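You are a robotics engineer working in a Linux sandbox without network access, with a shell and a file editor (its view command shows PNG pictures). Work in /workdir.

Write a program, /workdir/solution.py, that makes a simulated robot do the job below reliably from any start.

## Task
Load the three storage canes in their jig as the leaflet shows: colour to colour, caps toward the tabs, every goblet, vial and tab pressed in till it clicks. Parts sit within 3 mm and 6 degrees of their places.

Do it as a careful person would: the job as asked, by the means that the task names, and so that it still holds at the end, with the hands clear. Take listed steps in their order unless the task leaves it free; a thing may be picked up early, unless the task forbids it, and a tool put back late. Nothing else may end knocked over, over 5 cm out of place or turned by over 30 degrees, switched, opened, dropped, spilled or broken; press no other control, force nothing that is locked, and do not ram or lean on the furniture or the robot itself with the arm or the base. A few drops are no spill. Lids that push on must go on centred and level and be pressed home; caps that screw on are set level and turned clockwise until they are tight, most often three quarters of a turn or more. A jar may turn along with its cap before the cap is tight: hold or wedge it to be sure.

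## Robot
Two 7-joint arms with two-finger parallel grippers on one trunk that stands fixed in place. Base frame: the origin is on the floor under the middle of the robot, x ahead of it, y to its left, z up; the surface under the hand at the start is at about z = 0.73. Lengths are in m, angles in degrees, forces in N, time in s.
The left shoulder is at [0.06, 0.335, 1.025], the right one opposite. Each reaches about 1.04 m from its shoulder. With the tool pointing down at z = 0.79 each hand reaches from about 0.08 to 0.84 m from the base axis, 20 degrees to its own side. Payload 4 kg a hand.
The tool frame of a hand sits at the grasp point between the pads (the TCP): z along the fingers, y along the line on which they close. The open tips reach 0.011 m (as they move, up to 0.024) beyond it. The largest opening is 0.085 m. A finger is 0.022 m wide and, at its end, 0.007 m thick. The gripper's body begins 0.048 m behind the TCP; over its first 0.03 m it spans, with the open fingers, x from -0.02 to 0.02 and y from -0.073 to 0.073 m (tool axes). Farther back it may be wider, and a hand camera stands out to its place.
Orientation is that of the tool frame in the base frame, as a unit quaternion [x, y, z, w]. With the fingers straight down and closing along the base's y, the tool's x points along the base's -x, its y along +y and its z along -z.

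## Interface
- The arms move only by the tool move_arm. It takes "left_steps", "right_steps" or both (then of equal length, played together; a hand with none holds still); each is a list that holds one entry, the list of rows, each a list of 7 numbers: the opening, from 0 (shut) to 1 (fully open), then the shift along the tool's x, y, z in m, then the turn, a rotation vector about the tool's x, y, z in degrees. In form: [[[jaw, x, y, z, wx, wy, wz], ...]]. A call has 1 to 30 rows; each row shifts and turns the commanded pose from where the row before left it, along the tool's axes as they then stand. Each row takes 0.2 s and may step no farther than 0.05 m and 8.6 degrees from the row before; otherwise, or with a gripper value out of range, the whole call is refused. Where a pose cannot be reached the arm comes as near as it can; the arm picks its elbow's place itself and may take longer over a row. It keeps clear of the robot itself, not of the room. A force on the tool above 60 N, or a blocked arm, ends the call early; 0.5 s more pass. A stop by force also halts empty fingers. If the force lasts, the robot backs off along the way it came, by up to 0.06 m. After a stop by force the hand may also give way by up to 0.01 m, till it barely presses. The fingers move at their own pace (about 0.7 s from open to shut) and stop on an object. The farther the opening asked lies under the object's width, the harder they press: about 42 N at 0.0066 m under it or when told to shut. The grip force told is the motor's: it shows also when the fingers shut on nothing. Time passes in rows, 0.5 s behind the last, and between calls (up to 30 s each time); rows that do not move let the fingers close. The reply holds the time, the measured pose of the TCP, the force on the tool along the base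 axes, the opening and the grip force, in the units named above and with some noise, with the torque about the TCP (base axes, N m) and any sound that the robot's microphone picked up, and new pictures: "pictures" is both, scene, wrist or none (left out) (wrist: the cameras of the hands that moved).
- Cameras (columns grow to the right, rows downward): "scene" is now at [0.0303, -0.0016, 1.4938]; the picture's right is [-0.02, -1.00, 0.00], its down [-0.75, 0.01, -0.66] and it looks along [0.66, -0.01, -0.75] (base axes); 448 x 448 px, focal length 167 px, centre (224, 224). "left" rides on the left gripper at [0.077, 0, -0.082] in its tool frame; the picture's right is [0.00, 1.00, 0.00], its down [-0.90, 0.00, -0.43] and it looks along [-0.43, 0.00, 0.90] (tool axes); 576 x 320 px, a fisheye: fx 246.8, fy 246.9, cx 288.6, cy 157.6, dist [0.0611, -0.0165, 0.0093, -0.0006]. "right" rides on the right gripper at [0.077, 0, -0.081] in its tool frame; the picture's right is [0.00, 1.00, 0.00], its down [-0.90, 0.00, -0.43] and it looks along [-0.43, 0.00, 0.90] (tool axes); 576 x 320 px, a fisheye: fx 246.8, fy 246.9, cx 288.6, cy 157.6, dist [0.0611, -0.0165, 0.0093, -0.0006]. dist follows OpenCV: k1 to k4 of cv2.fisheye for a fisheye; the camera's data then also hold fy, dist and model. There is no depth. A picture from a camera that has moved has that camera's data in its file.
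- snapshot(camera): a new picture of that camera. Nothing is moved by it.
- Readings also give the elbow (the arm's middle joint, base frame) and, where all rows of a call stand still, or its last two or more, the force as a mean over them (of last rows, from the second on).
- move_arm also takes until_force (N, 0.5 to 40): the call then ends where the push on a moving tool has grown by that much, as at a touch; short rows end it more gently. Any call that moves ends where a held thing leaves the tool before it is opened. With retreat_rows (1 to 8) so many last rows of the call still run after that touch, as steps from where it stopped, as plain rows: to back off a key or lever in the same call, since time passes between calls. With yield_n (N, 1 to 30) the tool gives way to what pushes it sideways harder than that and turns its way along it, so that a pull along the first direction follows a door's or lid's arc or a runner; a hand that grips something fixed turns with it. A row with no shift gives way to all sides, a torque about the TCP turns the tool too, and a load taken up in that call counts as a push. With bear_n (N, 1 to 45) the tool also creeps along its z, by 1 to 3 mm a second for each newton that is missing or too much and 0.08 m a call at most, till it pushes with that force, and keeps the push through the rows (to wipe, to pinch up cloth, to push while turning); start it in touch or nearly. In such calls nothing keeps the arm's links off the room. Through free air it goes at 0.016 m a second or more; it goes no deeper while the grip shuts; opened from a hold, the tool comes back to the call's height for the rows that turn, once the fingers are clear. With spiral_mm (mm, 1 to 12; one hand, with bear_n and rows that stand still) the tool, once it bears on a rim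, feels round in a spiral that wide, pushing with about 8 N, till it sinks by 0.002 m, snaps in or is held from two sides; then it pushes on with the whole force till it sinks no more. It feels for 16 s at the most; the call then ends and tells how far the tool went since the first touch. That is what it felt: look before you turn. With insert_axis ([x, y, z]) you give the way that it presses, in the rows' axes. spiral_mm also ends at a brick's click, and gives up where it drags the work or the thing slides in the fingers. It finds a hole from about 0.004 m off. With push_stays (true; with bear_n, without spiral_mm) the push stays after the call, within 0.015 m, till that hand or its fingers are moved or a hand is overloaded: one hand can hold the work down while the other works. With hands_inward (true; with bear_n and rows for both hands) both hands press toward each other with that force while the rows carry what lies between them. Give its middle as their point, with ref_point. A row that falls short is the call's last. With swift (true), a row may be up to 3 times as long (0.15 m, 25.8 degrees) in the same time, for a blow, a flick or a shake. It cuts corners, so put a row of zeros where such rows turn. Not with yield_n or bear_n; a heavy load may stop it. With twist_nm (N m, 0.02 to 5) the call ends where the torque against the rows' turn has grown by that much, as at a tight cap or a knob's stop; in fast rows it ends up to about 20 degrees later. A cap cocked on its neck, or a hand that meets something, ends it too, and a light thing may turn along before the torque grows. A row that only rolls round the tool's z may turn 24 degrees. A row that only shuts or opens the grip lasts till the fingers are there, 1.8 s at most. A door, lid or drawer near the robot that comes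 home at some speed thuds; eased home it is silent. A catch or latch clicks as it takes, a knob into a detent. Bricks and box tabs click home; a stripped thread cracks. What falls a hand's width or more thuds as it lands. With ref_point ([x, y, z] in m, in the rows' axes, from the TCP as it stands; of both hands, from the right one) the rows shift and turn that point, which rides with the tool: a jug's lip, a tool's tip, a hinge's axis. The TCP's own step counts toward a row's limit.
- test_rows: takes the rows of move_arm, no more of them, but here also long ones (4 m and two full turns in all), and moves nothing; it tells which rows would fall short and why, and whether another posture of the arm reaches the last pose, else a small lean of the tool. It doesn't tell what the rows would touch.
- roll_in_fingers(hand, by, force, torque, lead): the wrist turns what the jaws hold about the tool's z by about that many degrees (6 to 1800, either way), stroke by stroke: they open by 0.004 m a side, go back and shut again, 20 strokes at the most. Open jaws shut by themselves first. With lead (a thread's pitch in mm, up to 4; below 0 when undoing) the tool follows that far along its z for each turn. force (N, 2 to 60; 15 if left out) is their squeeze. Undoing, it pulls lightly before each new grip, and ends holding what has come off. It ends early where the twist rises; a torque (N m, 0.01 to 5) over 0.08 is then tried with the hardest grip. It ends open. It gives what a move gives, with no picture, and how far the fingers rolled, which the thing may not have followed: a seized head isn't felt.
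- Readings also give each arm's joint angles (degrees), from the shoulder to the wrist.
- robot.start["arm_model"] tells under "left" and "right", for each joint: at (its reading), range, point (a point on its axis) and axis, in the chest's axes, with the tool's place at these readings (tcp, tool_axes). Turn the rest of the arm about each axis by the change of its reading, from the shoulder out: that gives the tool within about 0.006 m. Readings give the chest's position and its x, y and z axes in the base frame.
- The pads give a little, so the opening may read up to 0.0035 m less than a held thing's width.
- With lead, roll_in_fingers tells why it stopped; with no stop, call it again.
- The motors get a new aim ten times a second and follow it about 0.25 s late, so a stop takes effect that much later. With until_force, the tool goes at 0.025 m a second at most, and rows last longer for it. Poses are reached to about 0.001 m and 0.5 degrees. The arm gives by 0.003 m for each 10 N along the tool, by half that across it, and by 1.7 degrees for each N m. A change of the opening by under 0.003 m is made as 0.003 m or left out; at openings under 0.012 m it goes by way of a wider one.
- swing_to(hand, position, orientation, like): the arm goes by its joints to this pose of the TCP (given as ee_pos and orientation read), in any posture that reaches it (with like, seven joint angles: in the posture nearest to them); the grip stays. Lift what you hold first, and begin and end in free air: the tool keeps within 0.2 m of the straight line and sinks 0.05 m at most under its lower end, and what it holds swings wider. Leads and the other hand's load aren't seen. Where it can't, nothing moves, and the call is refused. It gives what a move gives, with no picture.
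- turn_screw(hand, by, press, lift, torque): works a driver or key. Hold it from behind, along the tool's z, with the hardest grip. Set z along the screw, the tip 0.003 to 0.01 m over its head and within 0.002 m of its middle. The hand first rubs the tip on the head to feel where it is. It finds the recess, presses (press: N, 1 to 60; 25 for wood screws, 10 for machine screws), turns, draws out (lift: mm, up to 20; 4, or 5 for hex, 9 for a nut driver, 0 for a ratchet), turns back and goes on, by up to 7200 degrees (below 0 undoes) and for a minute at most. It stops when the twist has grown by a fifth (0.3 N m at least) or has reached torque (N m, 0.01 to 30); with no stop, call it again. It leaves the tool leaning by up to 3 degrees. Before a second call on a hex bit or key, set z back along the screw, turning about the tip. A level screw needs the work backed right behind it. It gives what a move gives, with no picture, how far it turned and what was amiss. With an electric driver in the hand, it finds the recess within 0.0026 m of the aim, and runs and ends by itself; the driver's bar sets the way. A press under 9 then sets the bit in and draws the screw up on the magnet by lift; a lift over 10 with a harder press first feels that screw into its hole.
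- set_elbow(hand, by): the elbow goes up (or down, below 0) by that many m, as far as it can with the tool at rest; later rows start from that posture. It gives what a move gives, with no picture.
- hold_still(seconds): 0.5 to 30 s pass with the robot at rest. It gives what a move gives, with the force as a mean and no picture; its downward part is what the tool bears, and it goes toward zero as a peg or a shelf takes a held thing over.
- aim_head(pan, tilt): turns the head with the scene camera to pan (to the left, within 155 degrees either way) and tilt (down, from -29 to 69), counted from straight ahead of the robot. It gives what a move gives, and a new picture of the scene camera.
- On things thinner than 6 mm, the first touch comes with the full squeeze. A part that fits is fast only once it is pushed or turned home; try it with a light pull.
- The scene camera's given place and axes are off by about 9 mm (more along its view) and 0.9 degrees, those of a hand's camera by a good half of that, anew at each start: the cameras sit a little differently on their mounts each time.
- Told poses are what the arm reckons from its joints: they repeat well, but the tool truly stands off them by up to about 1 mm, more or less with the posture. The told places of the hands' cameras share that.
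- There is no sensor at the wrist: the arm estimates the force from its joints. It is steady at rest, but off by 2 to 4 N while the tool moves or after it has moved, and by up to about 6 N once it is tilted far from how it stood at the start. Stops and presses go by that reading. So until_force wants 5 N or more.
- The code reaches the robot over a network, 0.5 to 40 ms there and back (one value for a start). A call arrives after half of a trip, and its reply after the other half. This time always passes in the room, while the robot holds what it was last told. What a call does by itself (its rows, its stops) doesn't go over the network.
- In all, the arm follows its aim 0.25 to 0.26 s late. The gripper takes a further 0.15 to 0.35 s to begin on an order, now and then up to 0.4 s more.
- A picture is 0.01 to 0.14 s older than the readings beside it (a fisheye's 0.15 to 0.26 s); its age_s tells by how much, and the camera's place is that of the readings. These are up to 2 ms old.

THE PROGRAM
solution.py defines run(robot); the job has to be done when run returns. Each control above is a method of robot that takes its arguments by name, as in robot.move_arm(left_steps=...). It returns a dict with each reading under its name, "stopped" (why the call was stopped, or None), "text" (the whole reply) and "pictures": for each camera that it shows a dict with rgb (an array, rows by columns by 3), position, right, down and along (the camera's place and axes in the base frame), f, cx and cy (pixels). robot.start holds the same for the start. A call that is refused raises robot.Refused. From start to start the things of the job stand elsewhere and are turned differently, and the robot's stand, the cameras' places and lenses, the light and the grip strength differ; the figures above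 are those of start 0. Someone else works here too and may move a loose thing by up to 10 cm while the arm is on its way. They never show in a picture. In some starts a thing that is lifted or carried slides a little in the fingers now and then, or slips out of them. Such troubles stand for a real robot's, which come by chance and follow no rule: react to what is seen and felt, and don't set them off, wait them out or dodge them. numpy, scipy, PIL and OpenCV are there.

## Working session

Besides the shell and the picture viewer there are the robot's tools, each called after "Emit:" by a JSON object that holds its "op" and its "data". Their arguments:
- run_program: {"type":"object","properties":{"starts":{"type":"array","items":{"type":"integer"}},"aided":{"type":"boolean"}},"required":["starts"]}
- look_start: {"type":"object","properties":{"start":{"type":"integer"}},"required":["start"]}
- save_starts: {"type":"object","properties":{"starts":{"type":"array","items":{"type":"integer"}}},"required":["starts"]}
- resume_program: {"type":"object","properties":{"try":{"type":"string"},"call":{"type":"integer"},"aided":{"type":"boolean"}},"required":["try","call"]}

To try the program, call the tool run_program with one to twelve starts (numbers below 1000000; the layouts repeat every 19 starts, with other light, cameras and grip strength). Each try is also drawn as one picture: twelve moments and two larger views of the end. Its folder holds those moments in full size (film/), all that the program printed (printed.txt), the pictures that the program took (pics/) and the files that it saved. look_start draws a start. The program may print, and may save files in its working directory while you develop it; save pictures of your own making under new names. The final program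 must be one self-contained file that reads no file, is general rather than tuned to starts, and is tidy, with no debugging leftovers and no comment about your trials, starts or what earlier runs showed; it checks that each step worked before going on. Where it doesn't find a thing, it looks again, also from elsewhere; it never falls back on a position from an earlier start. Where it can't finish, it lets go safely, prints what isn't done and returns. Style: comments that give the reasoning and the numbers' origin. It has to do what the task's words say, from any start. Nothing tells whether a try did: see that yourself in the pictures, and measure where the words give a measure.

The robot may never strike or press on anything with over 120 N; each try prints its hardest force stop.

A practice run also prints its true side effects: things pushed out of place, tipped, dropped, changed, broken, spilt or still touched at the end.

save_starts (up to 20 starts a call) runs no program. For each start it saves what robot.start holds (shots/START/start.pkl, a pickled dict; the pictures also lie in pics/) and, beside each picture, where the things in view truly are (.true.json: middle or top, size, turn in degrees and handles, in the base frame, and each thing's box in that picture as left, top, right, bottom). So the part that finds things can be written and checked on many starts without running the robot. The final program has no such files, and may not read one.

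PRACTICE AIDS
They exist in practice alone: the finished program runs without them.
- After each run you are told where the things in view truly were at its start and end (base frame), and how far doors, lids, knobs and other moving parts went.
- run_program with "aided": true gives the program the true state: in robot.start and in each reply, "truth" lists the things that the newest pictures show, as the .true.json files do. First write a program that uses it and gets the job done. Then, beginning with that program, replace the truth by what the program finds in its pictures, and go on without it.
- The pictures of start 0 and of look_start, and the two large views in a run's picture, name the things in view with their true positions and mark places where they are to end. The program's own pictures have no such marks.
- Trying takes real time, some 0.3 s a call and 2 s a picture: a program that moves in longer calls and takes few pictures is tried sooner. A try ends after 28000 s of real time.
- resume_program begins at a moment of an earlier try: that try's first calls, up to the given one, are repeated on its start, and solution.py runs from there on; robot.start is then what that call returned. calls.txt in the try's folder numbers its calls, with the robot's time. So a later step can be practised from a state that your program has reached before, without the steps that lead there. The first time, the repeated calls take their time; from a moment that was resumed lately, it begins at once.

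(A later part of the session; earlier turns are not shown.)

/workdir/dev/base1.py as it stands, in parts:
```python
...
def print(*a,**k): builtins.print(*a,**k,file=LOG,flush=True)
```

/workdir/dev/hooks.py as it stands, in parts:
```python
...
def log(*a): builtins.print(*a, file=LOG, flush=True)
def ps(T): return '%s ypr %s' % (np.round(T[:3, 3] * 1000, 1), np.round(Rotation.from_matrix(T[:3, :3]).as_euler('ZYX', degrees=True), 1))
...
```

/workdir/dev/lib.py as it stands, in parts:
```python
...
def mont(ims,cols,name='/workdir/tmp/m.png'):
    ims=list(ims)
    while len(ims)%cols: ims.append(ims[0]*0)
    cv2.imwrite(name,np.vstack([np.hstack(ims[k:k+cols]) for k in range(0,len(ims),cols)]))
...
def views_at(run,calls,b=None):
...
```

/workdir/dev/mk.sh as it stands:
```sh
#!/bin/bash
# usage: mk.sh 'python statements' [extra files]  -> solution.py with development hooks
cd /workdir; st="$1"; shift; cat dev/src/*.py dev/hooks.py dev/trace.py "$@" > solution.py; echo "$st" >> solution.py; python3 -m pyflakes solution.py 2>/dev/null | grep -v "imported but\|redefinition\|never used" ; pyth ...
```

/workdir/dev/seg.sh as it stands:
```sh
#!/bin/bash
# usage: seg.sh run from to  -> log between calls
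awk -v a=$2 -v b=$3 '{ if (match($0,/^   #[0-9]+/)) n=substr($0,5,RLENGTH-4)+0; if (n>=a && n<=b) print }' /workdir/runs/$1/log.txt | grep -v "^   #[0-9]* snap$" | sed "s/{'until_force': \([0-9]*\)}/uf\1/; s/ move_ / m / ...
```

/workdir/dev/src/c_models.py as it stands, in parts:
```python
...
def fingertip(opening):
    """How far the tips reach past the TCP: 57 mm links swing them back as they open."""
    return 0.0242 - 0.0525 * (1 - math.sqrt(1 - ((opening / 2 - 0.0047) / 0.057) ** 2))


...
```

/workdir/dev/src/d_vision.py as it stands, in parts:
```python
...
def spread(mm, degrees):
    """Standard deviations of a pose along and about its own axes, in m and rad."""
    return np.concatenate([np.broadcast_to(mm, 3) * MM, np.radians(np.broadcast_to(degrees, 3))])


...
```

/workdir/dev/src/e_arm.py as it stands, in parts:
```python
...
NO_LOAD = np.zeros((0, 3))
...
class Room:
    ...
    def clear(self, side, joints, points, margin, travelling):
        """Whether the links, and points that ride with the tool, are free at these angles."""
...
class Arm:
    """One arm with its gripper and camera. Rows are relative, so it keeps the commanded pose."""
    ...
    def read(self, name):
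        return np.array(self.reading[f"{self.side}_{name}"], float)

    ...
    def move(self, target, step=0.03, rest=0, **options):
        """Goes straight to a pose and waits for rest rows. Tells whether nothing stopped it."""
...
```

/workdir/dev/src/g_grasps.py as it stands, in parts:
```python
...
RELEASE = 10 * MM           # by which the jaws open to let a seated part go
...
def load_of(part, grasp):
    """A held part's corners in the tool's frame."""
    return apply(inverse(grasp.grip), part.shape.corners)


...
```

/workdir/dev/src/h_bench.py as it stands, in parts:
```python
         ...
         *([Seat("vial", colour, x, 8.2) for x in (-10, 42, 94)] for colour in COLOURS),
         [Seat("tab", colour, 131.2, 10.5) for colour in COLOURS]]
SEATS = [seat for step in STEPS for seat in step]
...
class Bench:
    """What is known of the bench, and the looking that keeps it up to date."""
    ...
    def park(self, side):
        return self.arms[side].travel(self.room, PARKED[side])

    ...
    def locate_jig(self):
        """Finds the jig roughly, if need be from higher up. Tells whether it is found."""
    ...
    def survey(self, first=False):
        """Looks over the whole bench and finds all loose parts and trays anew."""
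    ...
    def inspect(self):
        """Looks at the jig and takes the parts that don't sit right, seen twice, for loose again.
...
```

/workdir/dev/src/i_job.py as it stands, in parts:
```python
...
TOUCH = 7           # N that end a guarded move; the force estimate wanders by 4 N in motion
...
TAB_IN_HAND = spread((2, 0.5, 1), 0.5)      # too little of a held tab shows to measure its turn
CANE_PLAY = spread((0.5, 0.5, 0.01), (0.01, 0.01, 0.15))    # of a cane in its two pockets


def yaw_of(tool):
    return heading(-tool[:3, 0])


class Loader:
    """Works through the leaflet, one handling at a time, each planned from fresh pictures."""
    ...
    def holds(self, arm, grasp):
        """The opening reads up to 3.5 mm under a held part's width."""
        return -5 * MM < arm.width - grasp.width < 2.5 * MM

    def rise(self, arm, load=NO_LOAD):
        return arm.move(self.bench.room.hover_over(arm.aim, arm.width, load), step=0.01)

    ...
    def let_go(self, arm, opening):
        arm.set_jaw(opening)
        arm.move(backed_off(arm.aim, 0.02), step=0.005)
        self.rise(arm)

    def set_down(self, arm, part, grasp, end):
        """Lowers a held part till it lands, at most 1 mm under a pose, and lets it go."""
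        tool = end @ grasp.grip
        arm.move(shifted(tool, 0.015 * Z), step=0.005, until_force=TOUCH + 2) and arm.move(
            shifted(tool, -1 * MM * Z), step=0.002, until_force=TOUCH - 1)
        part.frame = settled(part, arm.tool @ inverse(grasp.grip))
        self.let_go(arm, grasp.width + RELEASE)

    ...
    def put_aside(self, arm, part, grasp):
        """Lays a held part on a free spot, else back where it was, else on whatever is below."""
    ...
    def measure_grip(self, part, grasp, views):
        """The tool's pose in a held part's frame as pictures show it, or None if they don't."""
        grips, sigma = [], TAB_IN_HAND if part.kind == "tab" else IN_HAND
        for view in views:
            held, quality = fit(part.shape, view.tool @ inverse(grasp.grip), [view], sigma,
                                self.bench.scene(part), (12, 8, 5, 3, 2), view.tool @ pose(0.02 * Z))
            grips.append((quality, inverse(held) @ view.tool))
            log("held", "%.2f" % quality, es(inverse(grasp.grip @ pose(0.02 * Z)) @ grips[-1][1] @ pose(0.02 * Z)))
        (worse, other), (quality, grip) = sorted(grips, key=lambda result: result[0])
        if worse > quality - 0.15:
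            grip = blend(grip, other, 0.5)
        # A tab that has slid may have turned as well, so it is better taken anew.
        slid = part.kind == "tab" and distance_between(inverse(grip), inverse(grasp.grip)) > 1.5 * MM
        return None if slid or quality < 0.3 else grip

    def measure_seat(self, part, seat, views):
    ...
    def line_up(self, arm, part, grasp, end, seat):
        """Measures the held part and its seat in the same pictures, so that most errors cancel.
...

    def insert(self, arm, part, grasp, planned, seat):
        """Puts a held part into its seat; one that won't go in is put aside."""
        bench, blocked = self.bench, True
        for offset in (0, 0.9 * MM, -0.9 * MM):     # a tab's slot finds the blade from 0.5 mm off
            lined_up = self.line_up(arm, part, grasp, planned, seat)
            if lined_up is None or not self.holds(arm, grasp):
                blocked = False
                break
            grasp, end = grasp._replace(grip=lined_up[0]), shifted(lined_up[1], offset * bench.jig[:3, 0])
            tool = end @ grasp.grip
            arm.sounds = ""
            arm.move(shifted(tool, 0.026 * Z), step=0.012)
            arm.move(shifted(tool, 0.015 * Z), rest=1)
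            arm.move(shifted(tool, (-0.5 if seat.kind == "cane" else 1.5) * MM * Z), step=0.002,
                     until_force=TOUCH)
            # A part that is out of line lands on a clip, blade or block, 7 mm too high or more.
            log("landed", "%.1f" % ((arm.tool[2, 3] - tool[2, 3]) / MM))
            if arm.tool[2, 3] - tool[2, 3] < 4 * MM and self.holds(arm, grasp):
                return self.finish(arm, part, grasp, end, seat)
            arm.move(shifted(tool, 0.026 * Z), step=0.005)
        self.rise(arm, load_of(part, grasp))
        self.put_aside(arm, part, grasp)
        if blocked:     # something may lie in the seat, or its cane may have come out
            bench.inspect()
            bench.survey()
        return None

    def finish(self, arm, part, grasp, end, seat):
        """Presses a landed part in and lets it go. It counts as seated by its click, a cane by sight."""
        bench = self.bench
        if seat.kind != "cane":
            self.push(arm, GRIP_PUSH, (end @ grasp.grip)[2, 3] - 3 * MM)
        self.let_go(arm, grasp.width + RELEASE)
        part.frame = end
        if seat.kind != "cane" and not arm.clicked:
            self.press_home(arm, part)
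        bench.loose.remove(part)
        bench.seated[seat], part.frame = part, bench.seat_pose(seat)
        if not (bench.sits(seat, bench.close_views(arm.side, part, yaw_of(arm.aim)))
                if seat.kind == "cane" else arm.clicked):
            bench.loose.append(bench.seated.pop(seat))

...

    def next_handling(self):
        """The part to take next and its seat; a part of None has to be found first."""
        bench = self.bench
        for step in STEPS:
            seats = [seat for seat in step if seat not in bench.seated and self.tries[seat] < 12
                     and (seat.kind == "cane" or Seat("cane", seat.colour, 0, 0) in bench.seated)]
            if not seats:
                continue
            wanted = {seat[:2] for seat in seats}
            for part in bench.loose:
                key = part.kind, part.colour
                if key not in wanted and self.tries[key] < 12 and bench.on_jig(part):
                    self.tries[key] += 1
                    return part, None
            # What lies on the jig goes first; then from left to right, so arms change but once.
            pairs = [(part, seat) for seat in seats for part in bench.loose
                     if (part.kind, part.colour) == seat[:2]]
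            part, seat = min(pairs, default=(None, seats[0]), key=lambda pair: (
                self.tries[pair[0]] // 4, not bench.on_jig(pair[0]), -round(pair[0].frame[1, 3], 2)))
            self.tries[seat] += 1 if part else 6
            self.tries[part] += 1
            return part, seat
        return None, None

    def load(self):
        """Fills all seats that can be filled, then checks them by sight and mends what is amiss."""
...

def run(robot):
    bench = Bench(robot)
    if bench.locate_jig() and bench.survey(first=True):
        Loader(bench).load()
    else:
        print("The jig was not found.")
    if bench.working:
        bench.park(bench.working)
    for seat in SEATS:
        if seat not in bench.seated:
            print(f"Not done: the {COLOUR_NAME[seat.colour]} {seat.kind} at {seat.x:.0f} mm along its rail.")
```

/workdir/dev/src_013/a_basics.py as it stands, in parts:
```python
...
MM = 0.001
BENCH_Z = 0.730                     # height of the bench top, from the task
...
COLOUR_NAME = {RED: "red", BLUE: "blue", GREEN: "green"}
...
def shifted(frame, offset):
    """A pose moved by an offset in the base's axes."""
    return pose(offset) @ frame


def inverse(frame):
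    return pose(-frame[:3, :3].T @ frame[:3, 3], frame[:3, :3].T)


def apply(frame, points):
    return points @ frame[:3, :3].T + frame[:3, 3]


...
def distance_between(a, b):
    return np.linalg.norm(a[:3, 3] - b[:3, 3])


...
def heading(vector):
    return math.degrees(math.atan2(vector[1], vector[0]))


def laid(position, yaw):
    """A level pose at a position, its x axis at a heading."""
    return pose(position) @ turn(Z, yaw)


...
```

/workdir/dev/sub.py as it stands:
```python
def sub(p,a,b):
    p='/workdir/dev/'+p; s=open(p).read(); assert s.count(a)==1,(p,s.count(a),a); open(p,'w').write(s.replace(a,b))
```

```bash
cd /workdir && export OMP_NUM_THREADS=1 && python3 - <<'E'
exec(open('dev/lib.py').read())
V=views_at('015_start3',[115,118,122,128])
mont([cv2.resize(v.picture['rgb'][:,:,::-1],None,fx=1.3,fy=1.3) for v in V],2)
E
dev/seg.sh 015_start37 110 150 200
```

```text
 #111 swing l t204 [689.5 -22.9 799.8] F [-1.1, 1.2, 1.3] w 0.0 
 #112 m l t205 [689.4 -23.1 799.9] F [-0.78, 1.37, 1.07] w 0.0 
<< refit True 3 views q0.85 [706.8 -88.9 738.1] ypr [ 92.3 -0.1 -90.4] (1s cpu)
<< best left bench cost 7.4 grasp 1.5 w10.0 open22.0 slant 40>34 tool [ 688.7 -112.7 756.6] ypr [ 2.2 -40.4 -179.9] (10s cpu)
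 #114 m l t217 [689.4 -23.2 799.9] F [-0.74, 1.4, 1.05] w 0.0221 
 #115 swing l t219 [671.9 -23.1 833.8] F [0.7, 1.7, 1.2] w 0.0221 
 #116 swing l t221 [ 669.1 -113.9 825.3] F [-0.4, 2.8, 2.0] w 0.0221 
 #117 m l t224 [ 668.5 -114.3 779.1] F [-0.3, 2.0, 2.0] w 0.0221 uf9 
 #118 m l t224 [ 668.4 -114.2 779.4] F [-0.35, 2.06, 1.78] w 0.0221 
last look 0.90 [-0.21 -0.35 -0.29] rot [-0.03 0.03 -0.11]
 #120 m l t225 [ 671.2 -113.8 775.8] F [0.5, 0.6, 2.2] w 0.0221 
 #121 m l t227 [ 686.9 -113.7 756.1] F [-1.1, 2.8, 3.4] w 0.0221 uf7 
 #122 m l t228 [ 686.9 -113.8 756.3] F [-1.06, 2.7, 3.54] w 0.0099 
 #123 m l t230 [ 686.7 -113.4 770.9] F [-0.3, 1.1, 1.8] w 0.0099 uf30 
 #124 m l t231 [ 686.7 -113. 808.6] F [-0.3, 0.3, 1.0] w 0.0099 
<< pick ok
 #125 swing l t232 [692.1 26. 887.5] F [1.1, 1.9, 1.9] w 0.0099 
 #126 swing l t242 [517.5 214.3 887.6] F [0.4, 1.8, 1.3] w 0.0099 
 #127 swing l t244 [434.8 94.1 808.5] F [1.0, 2.4, 1.6] w 0.0099 
 #128 m l t246 [434.8 94.1 771. ] F [-0.7, 1.5, 3.0] w 0.0099 uf9 
 #129 m l t249 [434.2 94.1 761.5] F [-0.4, 2.0, 2.3] w 0.0099 uf6 ["stopped in row 8 (left hand): the force on the tool changed by as much as was asked; the commanded pose now lies on the row's line, 
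 #130 m l t250 [434.3 94.2 761.5] F [-0.11, 1.87, 1.86] w 0.02 
 #131 m l t251 [422.4 94.5 777.5] F [0.0, 2.3, 0.9] w 0.02 
 #132 m l t253 [423. 94.2 826.2] F [-0.9, 2.6, 1.4] w 0.02 
>> handle =========== blue cane [447.9 71. 730. ] ypr [-89.9 -0. 0. ] seat 0 call 132
<< best left SEAT cost 0.5 grasp 0.1 w16.4 open28.4 slant 0>0 tool [447.8 94. 755.5] ypr [ -89.9 -0. -180. ]
 #133 swing l t260 [478. 191.8 818. ] F [-0.2, 1.3, -0.7] w 0.02 
 #134 m l t261 [477.9 191.9 818. ] F [-0.2, 1.32, -0.73] w 0.02 
 #136 swing l t262 [417.9 101.8 817.6] F [0.8, 2.0, 0.4] w 0.02 
 #137 m l t263 [418.2 101.9 817.8] F [0.91, 2.06, 0.38] w 0.02 
 #139 swing l t264 [477.6 11.7 817.6] F [0.4, 0.7, 0.4] w 0.02 
 #140 m l t265 [477.7 12. 818. ] F [0.4, 0.71, 0.66] w 0.02 
<< refit True 3 views q0.83 [453.9 70.9 738.1] ypr [-90.6 0.1 89.3] (1s cpu)
<< best left bench cost 6.4 grasp 0.8 w10.0 open22.0 slant 19>55 tool [436.8 94. 762.9] ypr [179.4 19.3 179.9] (17s cpu)
 #142 m l t284 [477.7 12. 818. ] F [0.44, 0.76, 0.71] w 0.032 
 #143 m l t286 [477.7 12. 818. ] F [0.44, 0.76, 0.71] w 0.0221 
 #144 swing l t289 [426.9 94.2 826.1] F [0.8, 2.2, 0.5] w 0.0221 
 #145 m l t292 [425.6 93.8 790.6] F [-0.3, 1.3, 2.2] w 0.0221 uf9 
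 #146 m l t292 [425.6 94. 790.7] F [-0.33, 1.31, 2.2] w 0.0221 
last look 0.81 [-0.13 0.21 -0.04] rot [-0.02 0.01 0.09]
 #148 m l t293 [427.4 93.9 786.1] F [0.7, 2.2, 1.3] w 0.0221 
 #149 m l t295 [435.6 93.6 763.8] F [0.3, 2.0, 3.9] w 0.0221 uf7 
 #150 m l t296 [435.3 94.1 763.9] F [0.58, 0.98, 4.53] w 0.0099 
```

View /workdir/tmp/m.png

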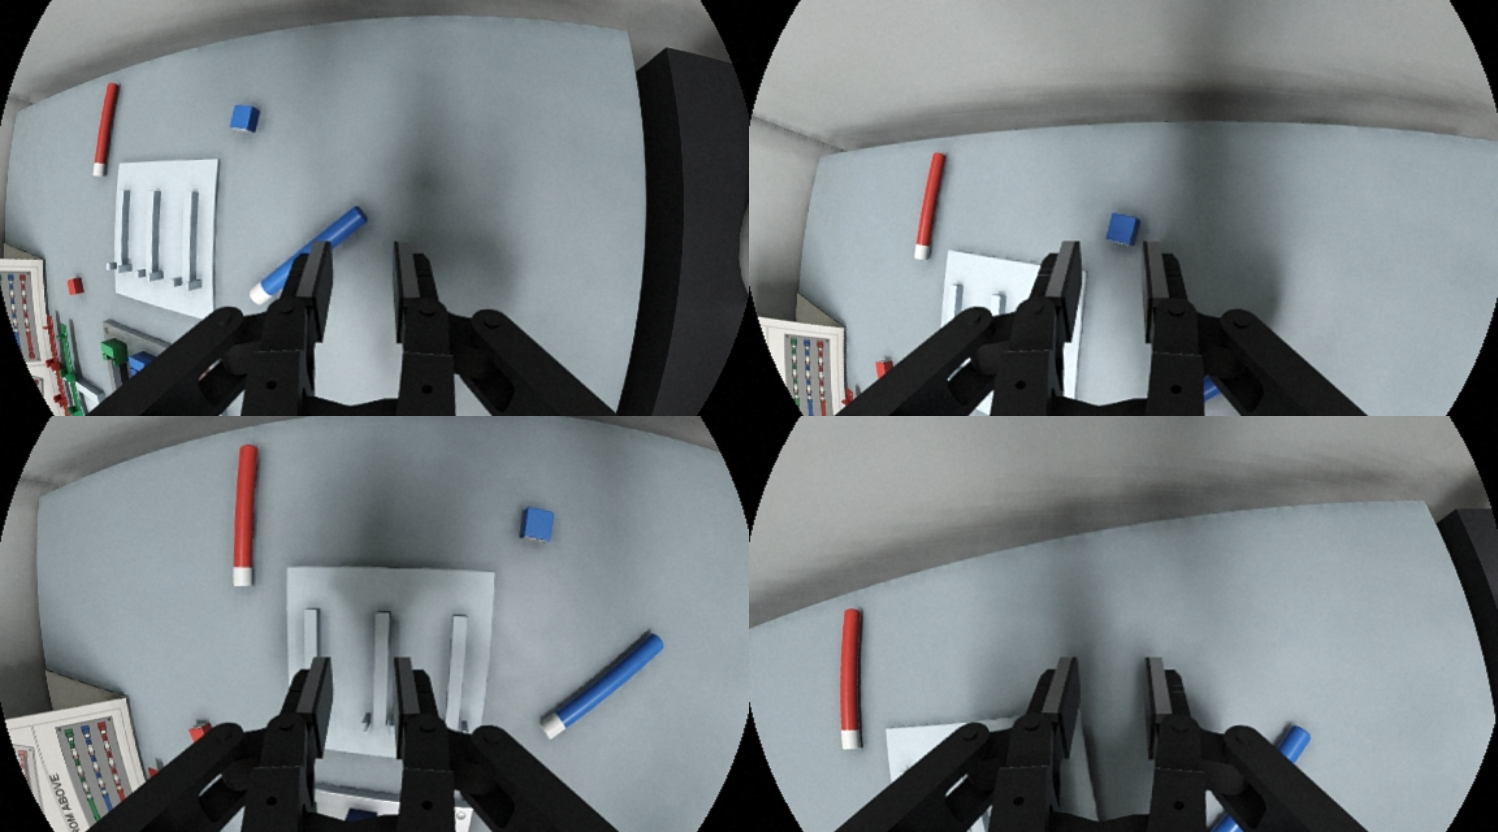

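```bash
cd /workdir && python3 - <<'E'
import sys; sys.path.insert(0,'dev')
from sub import sub
f='src/i_job.py'
sub(f,'''CANE_PLAY = spread((0.5, 0.5, 0.01), (0.01, 0.01, 0.15))    # of a cane in its two pockets
''','''CANE_PLAY = spread((0.5, 0.5, 0.01), (0.01, 0.01, 0.15))    # of a cane in its two pockets
# Places to try round a measured seat: a tab's slot finds the blade from 0.9 mm off at most.
AIMS = np.array([(0, 0, 0), (-1, 0, 0), (1, 0, 0), (0, -1, 0), (0, 1, 0)]) * MM
TAB_BIAS = 0.7 * MM     # a held tab's slot lies this much farther from the camera than its fit
''')
sub(f,'''    def set_down(self, arm, part, grasp, end):
        """Lowers a held part till it lands, at most 1 mm under a pose, and lets it go."""
        tool = end @ grasp.grip
        arm.move(shifted(tool, 0.015 * Z), step=0.005, until_force=TOUCH + 2) and arm.move(
            shifted(tool, -1 * MM * Z), step=0.002, until_force=TOUCH - 1)
''','''    def lower(self, arm, tool):
        """Goes down to a pose or a touch, the last 15 mm slowly. Gives the height that is left."""
        if arm.move(shifted(tool, 0.015 * Z), step=0.005, until_force=TOUCH + 2):
            arm.move(tool, step=0.002, until_force=TOUCH)
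        return arm.tool[2, 3] - tool[2, 3]

    def set_down(self, arm, part, grasp, end):
        """Lowers a held part till it lands, at most 1 mm under a pose, and lets it go."""
        self.lower(arm, shifted(end @ grasp.grip, -1 * MM * Z))
''')
sub(f,'''        # A tab that has slid may have turned as well, so it is better taken anew.
        slid = part.kind == "tab" and distance_between(inverse(grip), inverse(grasp.grip)) > 1.5 * MM
        return None if slid or quality < 0.3 else grip
''','''        # A tab that has slid may have turned as well, so it is better taken anew.
        slid = part.kind == "tab" and distance_between(inverse(grip), inverse(grasp.grip)) > 1.5 * MM
        return None if slid or quality < 0.3 else grip
''')
s=open('dev/src/i_job.py').read()
a=s.index('    def insert(self'); b=s.index('    def finish(self')
s=s[:a]+'''    def feel_in(self, arm, part, grasp, end):
        """Lowers a held part at places round its seat till it sinks in. Gives its pose, or None."""
        level = laid((0, 0, 0), heading((end @ grasp.grip)[:3, 0]))
        short = (-0.5 if part.kind == "cane" else 1.5) * MM     # a cane goes in without a push
        for aim in apply(level, AIMS + (part.kind == "tab") * TAB_BIAS * X):
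            tool = shifted(end @ grasp.grip, aim + short * Z)
            arm.move(shifted(tool, 0.025 * Z), step=0.012, rest=1)
            # A part that is out of line lands on a clip, blade or block, 7 mm too high or more.
            height = self.lower(arm, tool) + short
            log("landed", "%.1f" % (height / MM), np.round(aim / MM, 1), "yaw %.0f" % yaw_of(tool))
            if not self.holds(arm, grasp):
                break
            if height < 4 * MM:
                return shifted(end, aim)
            arm.move(shifted(tool, 0.025 * Z), step=0.005)
        return None

    def insert(self, arm, part, grasp, planned, seat):
        """Puts a held part into its seat; one that won't go in is put aside."""
        for _ in range(2):
            lined_up = self.line_up(arm, part, grasp, planned, seat) if self.holds(arm, grasp) else None
            if lined_up is None:
                break
            grasp, arm.sounds = grasp._replace(grip=lined_up[0]), ""
            end = self.feel_in(arm, part, grasp, lined_up[1])
            if end is not None:
                return self.finish(arm, part, grasp, end, seat)
        self.rise(arm, load_of(part, grasp))
        self.put_aside(arm, part, grasp)
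        if lined_up:    # something may lie in the seat, or its cane may have come out
            self.bench.inspect()
            self.bench.survey()
        return None

'''+s[b:]
a=s.index('def run(robot):')
s=s[:a]+'''def run(robot):
    bench = Bench(robot)
    loader = Loader(bench)
    try:
        if bench.locate_jig() and bench.survey(first=True):
            loader.load()
        else:
            print("The jig was not found.")
    except robot.Refused as refusal:
        print(f"A move was refused: {refusal}")
        loader.empty_hands()
    if bench.working:
        bench.park(bench.working)
    for seat in SEATS:
        if seat not in bench.seated:
            print(f"Not done: the {COLOUR_NAME[seat.colour]} {seat.kind} at {seat.x:.0f} mm along its rail.")
'''
s=s.replace('''    def next_handling(self):''','''    def empty_hands(self):
        """Sets whatever a hand still holds down where it is, and lifts the hands clear."""
        for arm in self.bench.arms.values():
            arm.aim = arm.tool
            if arm.jaw == 0 and arm.width > 3 * MM:
                self.lower(arm, shifted(arm.aim, Z * (BENCH_Z + fingertip(arm.width) - arm.aim[2, 3])))
                self.let_go(arm, arm.width + RELEASE)
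            elif arm.side == self.bench.working:
                self.rise(arm)

    def next_handling(self):''')
open('dev/src/i_job.py','w').write(s)
sub('src/h_bench.py','131.2, 10.5','131, 10.5')
E
cat >> dev/trace.py <<'E'
_travel = Arm.travel
def _tr(self, room, target, load=NO_LOAD):
    n = self.robot.n; r = _travel(self, room, target, load)
    if not r: log('TROUBLE travel', self.side, 'moved' if self.robot.n > n else 'no route', ps(self.tool), '->', ps(target))
    return r
Arm.travel = _tr
E
cat > dev/ov.sh <<'E'
#!/bin/bash
# compact overview of a run
grep -E "=====|TROUBLE|END|landed|refused|<< drag|<< survey" /workdir/runs/$1/log.txt | sed 's/ ypr \[[^]]*\]//g; s/ (.*cpu)//; s/>> handle ===========/==/; s/ tool .*//' | cut -c1-110 | awk '{printf "%s%s", (/^==|^END/ ? "\n" : " | "), $0}' | sed 's/  */ /g; s/\[-*0\. -*0\. 0\. *\] //g' | cut -c1-${2:-260}; echo
E
chmod +x dev/ov.sh; dev/mk.sh ''; dev/ov.sh 014_start23 | head -40
```

```text
 | << survey True 18 loose 4 fixtures minq 0.50
== red vial [ 475.5 -239.5 744.2] seat None call 71
== blue vial [ 528.3 -128.6 745. ] seat None call 96
== green vial [540.3 -21.2 744.6] seat None call 121 | << drag 3.6 right [542. -37.4 774.9] -> [540.5 -22.5 774.9] | >> drag TROUBLE
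== green vial [538.9 -6.5 744.7] seat None call 138
== green cane [ 640. -131.5 734.5] seat 0 call 163 | landed 0.0
== red cane [ 760.6 -149.7 742. ] seat 0 call 204 | landed 0.6
== blue cane [ 680.5 -149.9 741.8] seat 0 call 246 | landed -0.0
== green goblet [ 306.7 -189.5 736.3] seat -87.7 call 288 | landed 1.1 | >> press_home TROUBLE
== blue goblet [ 302.9 -347.9 735.7] seat -87.7 call 337 | refused swing_to it found no way there; nothing moved | refused swing_to it found no way there; nothing moved | refused swing_to it found no way there; nothing moved | landed 1.4
== red goblet [ 758.3 -409.6 736.5] seat -87.7 call 375 | landed 1.4
== red vial [670.5 60.7 739.9] seat -11 call 413 | landed 2.1
== red vial [391.7 4.8 736.2] seat 41 call 450 | landed 1.4
== red vial [417.1 -89.8 736.2] seat 93 call 492 | landed 1.8
== blue vial [769.8 148.8 736.5] seat -11 call 531 | landed 1.1
== blue vial [425.5 52. 736.4] seat 41 call 572 | landed 1.6
== blue vial [336.4 -90.6 736.2] seat 93 call 608 | landed 1.7
== green vial [560.6 220.1 736.1] seat -11 call 648 | landed 2.7
== green vial [729.6 75.1 735.5] seat 41 call 690 | landed 1.2
== green vial [296.9 10.1 736.2] seat 93 call 728 | << pick TROUBLE
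== green vial [297. 10.1 737.1] seat 93 call 745 | landed 2.2
== red tab [ 458. -194.9 736.4] seat 131.2 call 793
== red tab [416.9 -30.8 736. ] seat 131.2 call 818
== red tab [417.2 -89.8 738.5] seat 131.2 call 845 | landed 1.3
== blue tab [ 682.2 -349.5 735.7] seat 131.2 call 883
== blue tab [417.2 -30.2 738.5] seat 131.2 call 910 | landed 8.0 | landed 1.6
== green tab [ 572.5 -516. 736.2] seat 131.2 call 961
== green tab [417.2 -89.7 738.5] seat 131.2 call 989 | landed 7.3 | landed 7.6 | landed 0.7 | << sits TROUBLE Seat(kind='cane', colour=1, x=0, z=0) | << sits TROUBLE Seat(kind='cane', colour=1, x=0, z=0)
== blue cane [ 557.2 -150.1 748. ] seat 0 call 1086 | << drag None
== blue cane [ 551.1 -149.5 747.4] seat 0 call 1095 | << drag None
== blue cane [ 563.9 -149.1 744.8] seat 0 call 1104 | << drag None
== blue cane [ 550.9 -146.1 744.7] seat 0 call 1113 | << drag None
== blue cane [ 563.3 -144.7 743.5] seat 0 call 1122 | << drag None
== blue cane [ 563.7 -143.9 743.6] seat 0 call 1131 | << drag None
== blue cane [ 551.2 -136.7 743.6] seat 0 call 1140 | << drag None
== blue cane [ 563.5 -137.5 743.2] seat 0 call 1149 | << drag None
== blue cane [ 563.6 -139.5 739.9] seat 0 call 1158 | << drag None
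== blue cane [ 551.2 -139.2 741.1] seat 0 call 1167 | << drag None
== blue cane [ 551.3 -138.4 742. ] seat 0 call 1176 | << drag None | << sits TROUBLE Seat(kind='cane', colour=2, x=0, z=0) | << sits TROUBLE Seat(kind='cane', colour=2, x=0, z=0)
== blue cane [ 563.9 -140.2 742.8] seat None call 1221 | << drag None
```

Emit:
{"op": "run_program", "data": {"starts": [29,31]}}

```text
start 29: the program ran to its end; ended at 1433 s after 1020 calls; force stops 0; side effects: none; picture: runs/016_start29/film.png
truly, at the start (base frame, m): red storage cane middle [0.746, -0.043, 0.748], turned -91.0 degrees; blue storage cane middle [0.651, -0.059, 0.748], turned -98.0 degrees; green storage cane middle [0.706, -0.042, 0.748], turned -91.0 degrees; red straw goblet middle [0.324, -0.241, 0.736], turned -68.0 degrees; red practice vial middle [0.715, 0.227, 0.738], turned -163.0 degrees; red practice vial middle [0.531, -0.177, 0.744], turned 88.0 degrees; red practice vial middle [0.5, 0.225, 0.74], turned -27.0 degrees; red cane tab middle [0.451, -0.207, 0.736], turned 150.0 degrees; blue straw goblet middle [0.613, -0.42, 0.736], turned -3.0 degrees; blue practice vial middle [0.391, -0.028, 0.736], turned -62.0 degrees; blue practice vial middle [0.393, 0.208, 0.736], turned -86.0 degrees; blue practice vial middle [0.359, -0.079, 0.736], turned -12.0 degrees; blue cane tab middle [0.705, -0.4, 0.736], turned 159.0 degrees; green straw goblet middle [0.786, -0.348, 0.736], turned -168.0 degrees; green practice vial middle [0.546, 0.329, 0.736], turned 31.0 degrees; green practice vial middle [0.774, 0.315, 0.736], turned 9.0 degrees
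truly, at the end (base frame, m): red storage cane middle [0.511, -0.051, 0.754], turned -90.0 degrees; blue storage cane middle [0.557, -0.051, 0.754], turned -90.0 degrees; green storage cane middle [0.603, -0.051, 0.754], turned -90.0 degrees; red straw goblet middle [0.511, 0.037, 0.756], turned -90.0 degrees; red practice vial middle [0.511, -0.041, 0.756], turned -89.0 degrees; red practice vial middle [0.511, -0.093, 0.756], turned -89.0 degrees; red practice vial middle [0.511, -0.145, 0.756], turned -90.0 degrees; red cane tab middle [0.511, -0.182, 0.759], turned 90.0 degrees; blue straw goblet middle [0.557, 0.037, 0.756], turned -90.0 degrees; blue practice vial middle [0.557, -0.093, 0.756], turned -90.0 degrees; blue practice vial middle [0.557, -0.041, 0.756], turned -90.0 degrees; blue practice vial middle [0.557, -0.145, 0.756], turned -90.0 degrees; blue cane tab middle [0.557, -0.182, 0.759], turned 90.0 degrees; green straw goblet middle [0.603, 0.037, 0.756], turned -90.0 degrees; green practice vial middle [0.603, -0.145, 0.756], turned -90.0 degrees; green practice vial middle [0.603, -0.041, 0.756], turned -90.0 degrees

start 31: the program ran to its end; ended at 1796 s after 1200 calls; force stops 0; side effects: none; picture: runs/016_start31/film.png
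truly, at the start (base frame, m): red storage cane middle [0.646, -0.209, 0.736], turned -89.0 degrees; blue storage cane middle [0.68, -0.05, 0.748], turned -90.0 degrees; green storage cane middle [0.73, -0.105, 0.748], turned 82.0 degrees; red straw goblet middle [0.493, -0.013, 0.744], turned 90.0 degrees; red practice vial middle [0.667, 0.239, 0.736], turned -178.0 degrees; red practice vial middle [0.54, 0.135, 0.74], turned 25.0 degrees; red practice vial middle [0.435, 0.045, 0.736], turned -56.0 degrees; red cane tab middle [0.759, -0.444, 0.736], turned 166.0 degrees; blue straw goblet middle [0.293, -0.222, 0.736], turned 47.0 degrees; blue practice vial middle [0.72, 0.148, 0.736], turned 64.0 degrees; blue practice vial middle [0.377, -0.046, 0.736], turned 36.0 degrees; blue practice vial middle [0.767, 0.263, 0.736], turned 2.0 degrees; blue cane tab middle [0.636, -0.421, 0.736], turned 70.0 degrees; green straw goblet middle [0.407, -0.151, 0.736], turned -129.0 degrees; green practice vial middle [0.535, -0.041, 0.744], turned 95.0 degrees; green practice vial middle [0.588, 0.056, 0.744], turned 95.0 degrees
truly, at the end (base frame, m): red storage cane middle [0.511, -0.051, 0.754], turned -90.0 degrees; blue storage cane middle [0.557, -0.051, 0.754], turned -90.0 degrees; green storage cane middle [0.603, -0.049, 0.754], turned -90.0 degrees; red straw goblet middle [0.511, 0.037, 0.756], turned -90.0 degrees; red practice vial middle [0.511, -0.041, 0.756], turned -90.0 degrees; red practice vial middle [0.511, -0.145, 0.756], turned -90.0 degrees; red practice vial middle [0.511, -0.093, 0.756], turned -90.0 degrees; red cane tab middle [0.511, -0.182, 0.759], turned 89.0 degrees; blue straw goblet middle [0.557, 0.037, 0.756], turned -90.0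 degrees; blue practice vial middle [0.557, -0.093, 0.756], turned -90.0 degrees; blue practice vial middle [0.557, -0.145, 0.756], turned -90.0 degrees; blue practice vial middle [0.557, -0.041, 0.756], turned -90.0 degrees; blue cane tab middle [0.557, -0.182, 0.759], turned 90.0 degrees; green straw goblet middle [0.603, 0.039, 0.756], turned -90.0 degrees; green practice vial middle [0.603, -0.091, 0.756], turned -90.0 degrees; green practice vial middle [0.603, -0.143, 0.756], turned -90.0 degrees
```

```bash
cd /workdir; for r in 016_start29 016_start31; do dev/ov.sh $r; cat runs/$r/printed.txt; done
```

```text
 | << survey True 18 loose 4 fixtures minq 0.63
== red vial [ 530.7 -177.5 744.8] seat None call 71
== blue cane [652.8 -58.5 742. ] seat 0 call 96 | landed 0.0 yaw 90
== red cane [747. -41.6 742. ] seat 0 call 137 | landed 0.2 yaw -180
== green cane [706.3 -41.8 741.5] seat 0 call 179 | landed -0.5 yaw -90
== red goblet [ 323.6 -241.1 735.8] seat -87.8 call 220 | landed 2.0 yaw -90
== green goblet [ 786.3 -347.7 736.7] seat -87.8 call 260 | landed 1.9 yaw -90
== blue goblet [ 613.3 -419.5 736.3] seat -87.8 call 296 | landed 0.5 yaw 90
== red vial [714.5 228.3 738.1] seat -10 call 335 | landed 1.7 yaw -89
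== red vial [499.7 225.5 740.1] seat 42 call 377 | << drag 1.4 left [502.2 229.8 771.6] -> [493.2 211.9 771.6] | >> drag TROUBLE
== red vial [495.4 216.4 741.4] seat 42 call 393
== red vial [417.7 70.6 736.2] seat 42 call 418 | landed 1.9 yaw -90
== red vial [317.6 30.4 736.2] seat 94 call 457 | landed 2.2 yaw -90
== blue vial [392.4 208.4 736.2] seat -10 call 497 | landed 1.8 yaw -89
== blue vial [391.3 -27.3 736.4] seat 42 call 539 | landed 2.2 yaw -90
== blue vial [359.4 -78.3 737.4] seat 94 call 579 | landed 1.7 yaw 90
== green vial [545.5 329.3 737.3] seat -10 call 620
== green vial [772.8 316.2 736.2] seat -10 call 646 | landed 1.7 yaw 90
== green vial [799.2 201.3 736.7] seat 42 call 686 | landed 2.1 yaw -90
== green vial [417.9 -30.3 736.2] seat 94 call 728 | landed 2.0 yaw -90
== red tab [ 451.7 -206.8 735.2] seat 131 call 770
== red tab [417.3 -89.6 738.5] seat 131 call 797 | landed 1.4 [ 0. -0.7 0. ] yaw 90
== green tab [ 696.3 -295.6 736.4] seat 131 call 837
== green tab [417.2 -89.7 738.5] seat 131 call 864 | landed 2.0 [ 0. -0.7 0. ] yaw 90
== blue tab [ 706.1 -399.8 735.5] seat 131 call 906
== blue tab [418.2 -29.5 736. ] seat 131 call 932
== blue tab [417.3 -89.4 738.5] seat 131 call 960 | landed 2.1 [ 0. -0.7 0. ] yaw 90
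END calls 1020 pictures 177 real 1286 cpu 196

 | << survey True 18 loose 4 fixtures minq 0.80
== red goblet [492.1 -13. 743.5] seat None call 71 | << drag 1.5 right [497.4 -12.9 774.2] -> [477.4 -12.9 774.2] | >> drag TROUBLE
== red goblet [482.4 -12.9 744. ] seat None call 88
== green vial [534.6 -41.4 744.5] seat None call 113 | TROUBLE travel right moved [440. -49.4 805.4] -> [435.2 -49.5 806.2] | >> put_aside TROUBLE | >> lose TROUBLE | >> search TROUBLE green vial
== green vial [586.7 55.6 744. ] seat None call 146 | << drag 4.5 right [590.3 56.1 775.1] -> [576.4 54.8 775.1]
== blue cane [679.1 -49.8 741.5] seat 0 call 171 | landed 0.1 yaw -180
== green cane [ 729.2 -105.1 741.7] seat 0 call 212 | landed 0.1 yaw 0
== red cane [ 645.5 -208.6 729.8] seat 0 call 254 | landed -0.5 yaw -90
== red goblet [335.4 69.9 736.2] seat -87.8 call 295 | landed 0.6 yaw -90
== green goblet [ 405.6 -151.4 736.2] seat -87.8 call 336 | landed 0.7 yaw -90
== blue goblet [ 293.4 -221.6 737. ] seat -87.8 call 374 | landed 2.3 yaw 90
== red vial [666.3 239.1 736.4] seat -10 call 416 | landed 1.0 yaw -90
== red vial [539.1 135.2 740.4] seat 42 call 455
== red vial [434.4 45.6 736.6] seat 42 call 480 | landed 0.9 yaw 90
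== red vial [355.3 49.4 736.2] seat 94 call 521 | landed 1.4 yaw 90
== blue vial [765.7 263.9 736.4] seat -10 call 563 | landed 1.4 yaw 90
== blue vial [719.3 148.4 735.5] seat 42 call 604 | landed 1.2 yaw -90
== blue vial [376.1 -46.4 736.7] seat 94 call 642 | landed 1.0 yaw 90
== green vial [776.4 201.7 736.8] seat -10 call 685 | landed 1.8 yaw -90
== green vial [438.9 -53.3 736.6] seat 42 call 724 | landed 1.3 yaw -90
== green vial [296. -90.5 736.2] seat 94 call 766 | landed 1.0 yaw -90
== green tab [ 706.9 -332.4 734.7] seat 131 call 809
== green tab [416.4 -29.9 738.5] seat 131 call 836 | landed 1.8 [0. 0.7 0. ] yaw -90
== blue tab [ 635.3 -419.9 735.8] seat 131 call 878
== blue tab [415.5 -29.8 736. ] seat 131 call 904
== blue tab [415.8 -89.7 738.5] seat 131 call 932 | landed 1.3 [ 0. -0.7 0. ] yaw 90
== red tab [ 758.3 -443.1 735.3] seat 131 call 970 | TROUBLE travel right moved [ 603.3 -133.2 809.4] -> [418.2 -27.7 812.2] | >> put_aside TROUBLE | >> lose TROUBLE | >> search TROUBLE red tab
== red tab [ 651. -143.2 737.8] seat 131 call 1006
== red tab [416.2 -90.2 738. ] seat 131 call 1032
== red tab [416. -90. 738.5] seat 131 call 1059 | << pick TROUBLE
== red tab [414.9 -87.7 738.5] seat 131 call 1081
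== red tab [415.9 -89.5 738. ] seat 131 call 1116
== red tab [416.1 -89.5 738.5] seat 131 call 1143 | landed 1.8 [-0. -0.7 0. ] yaw 90
END calls 1200 pictures 212 real 1656 cpu 322
```

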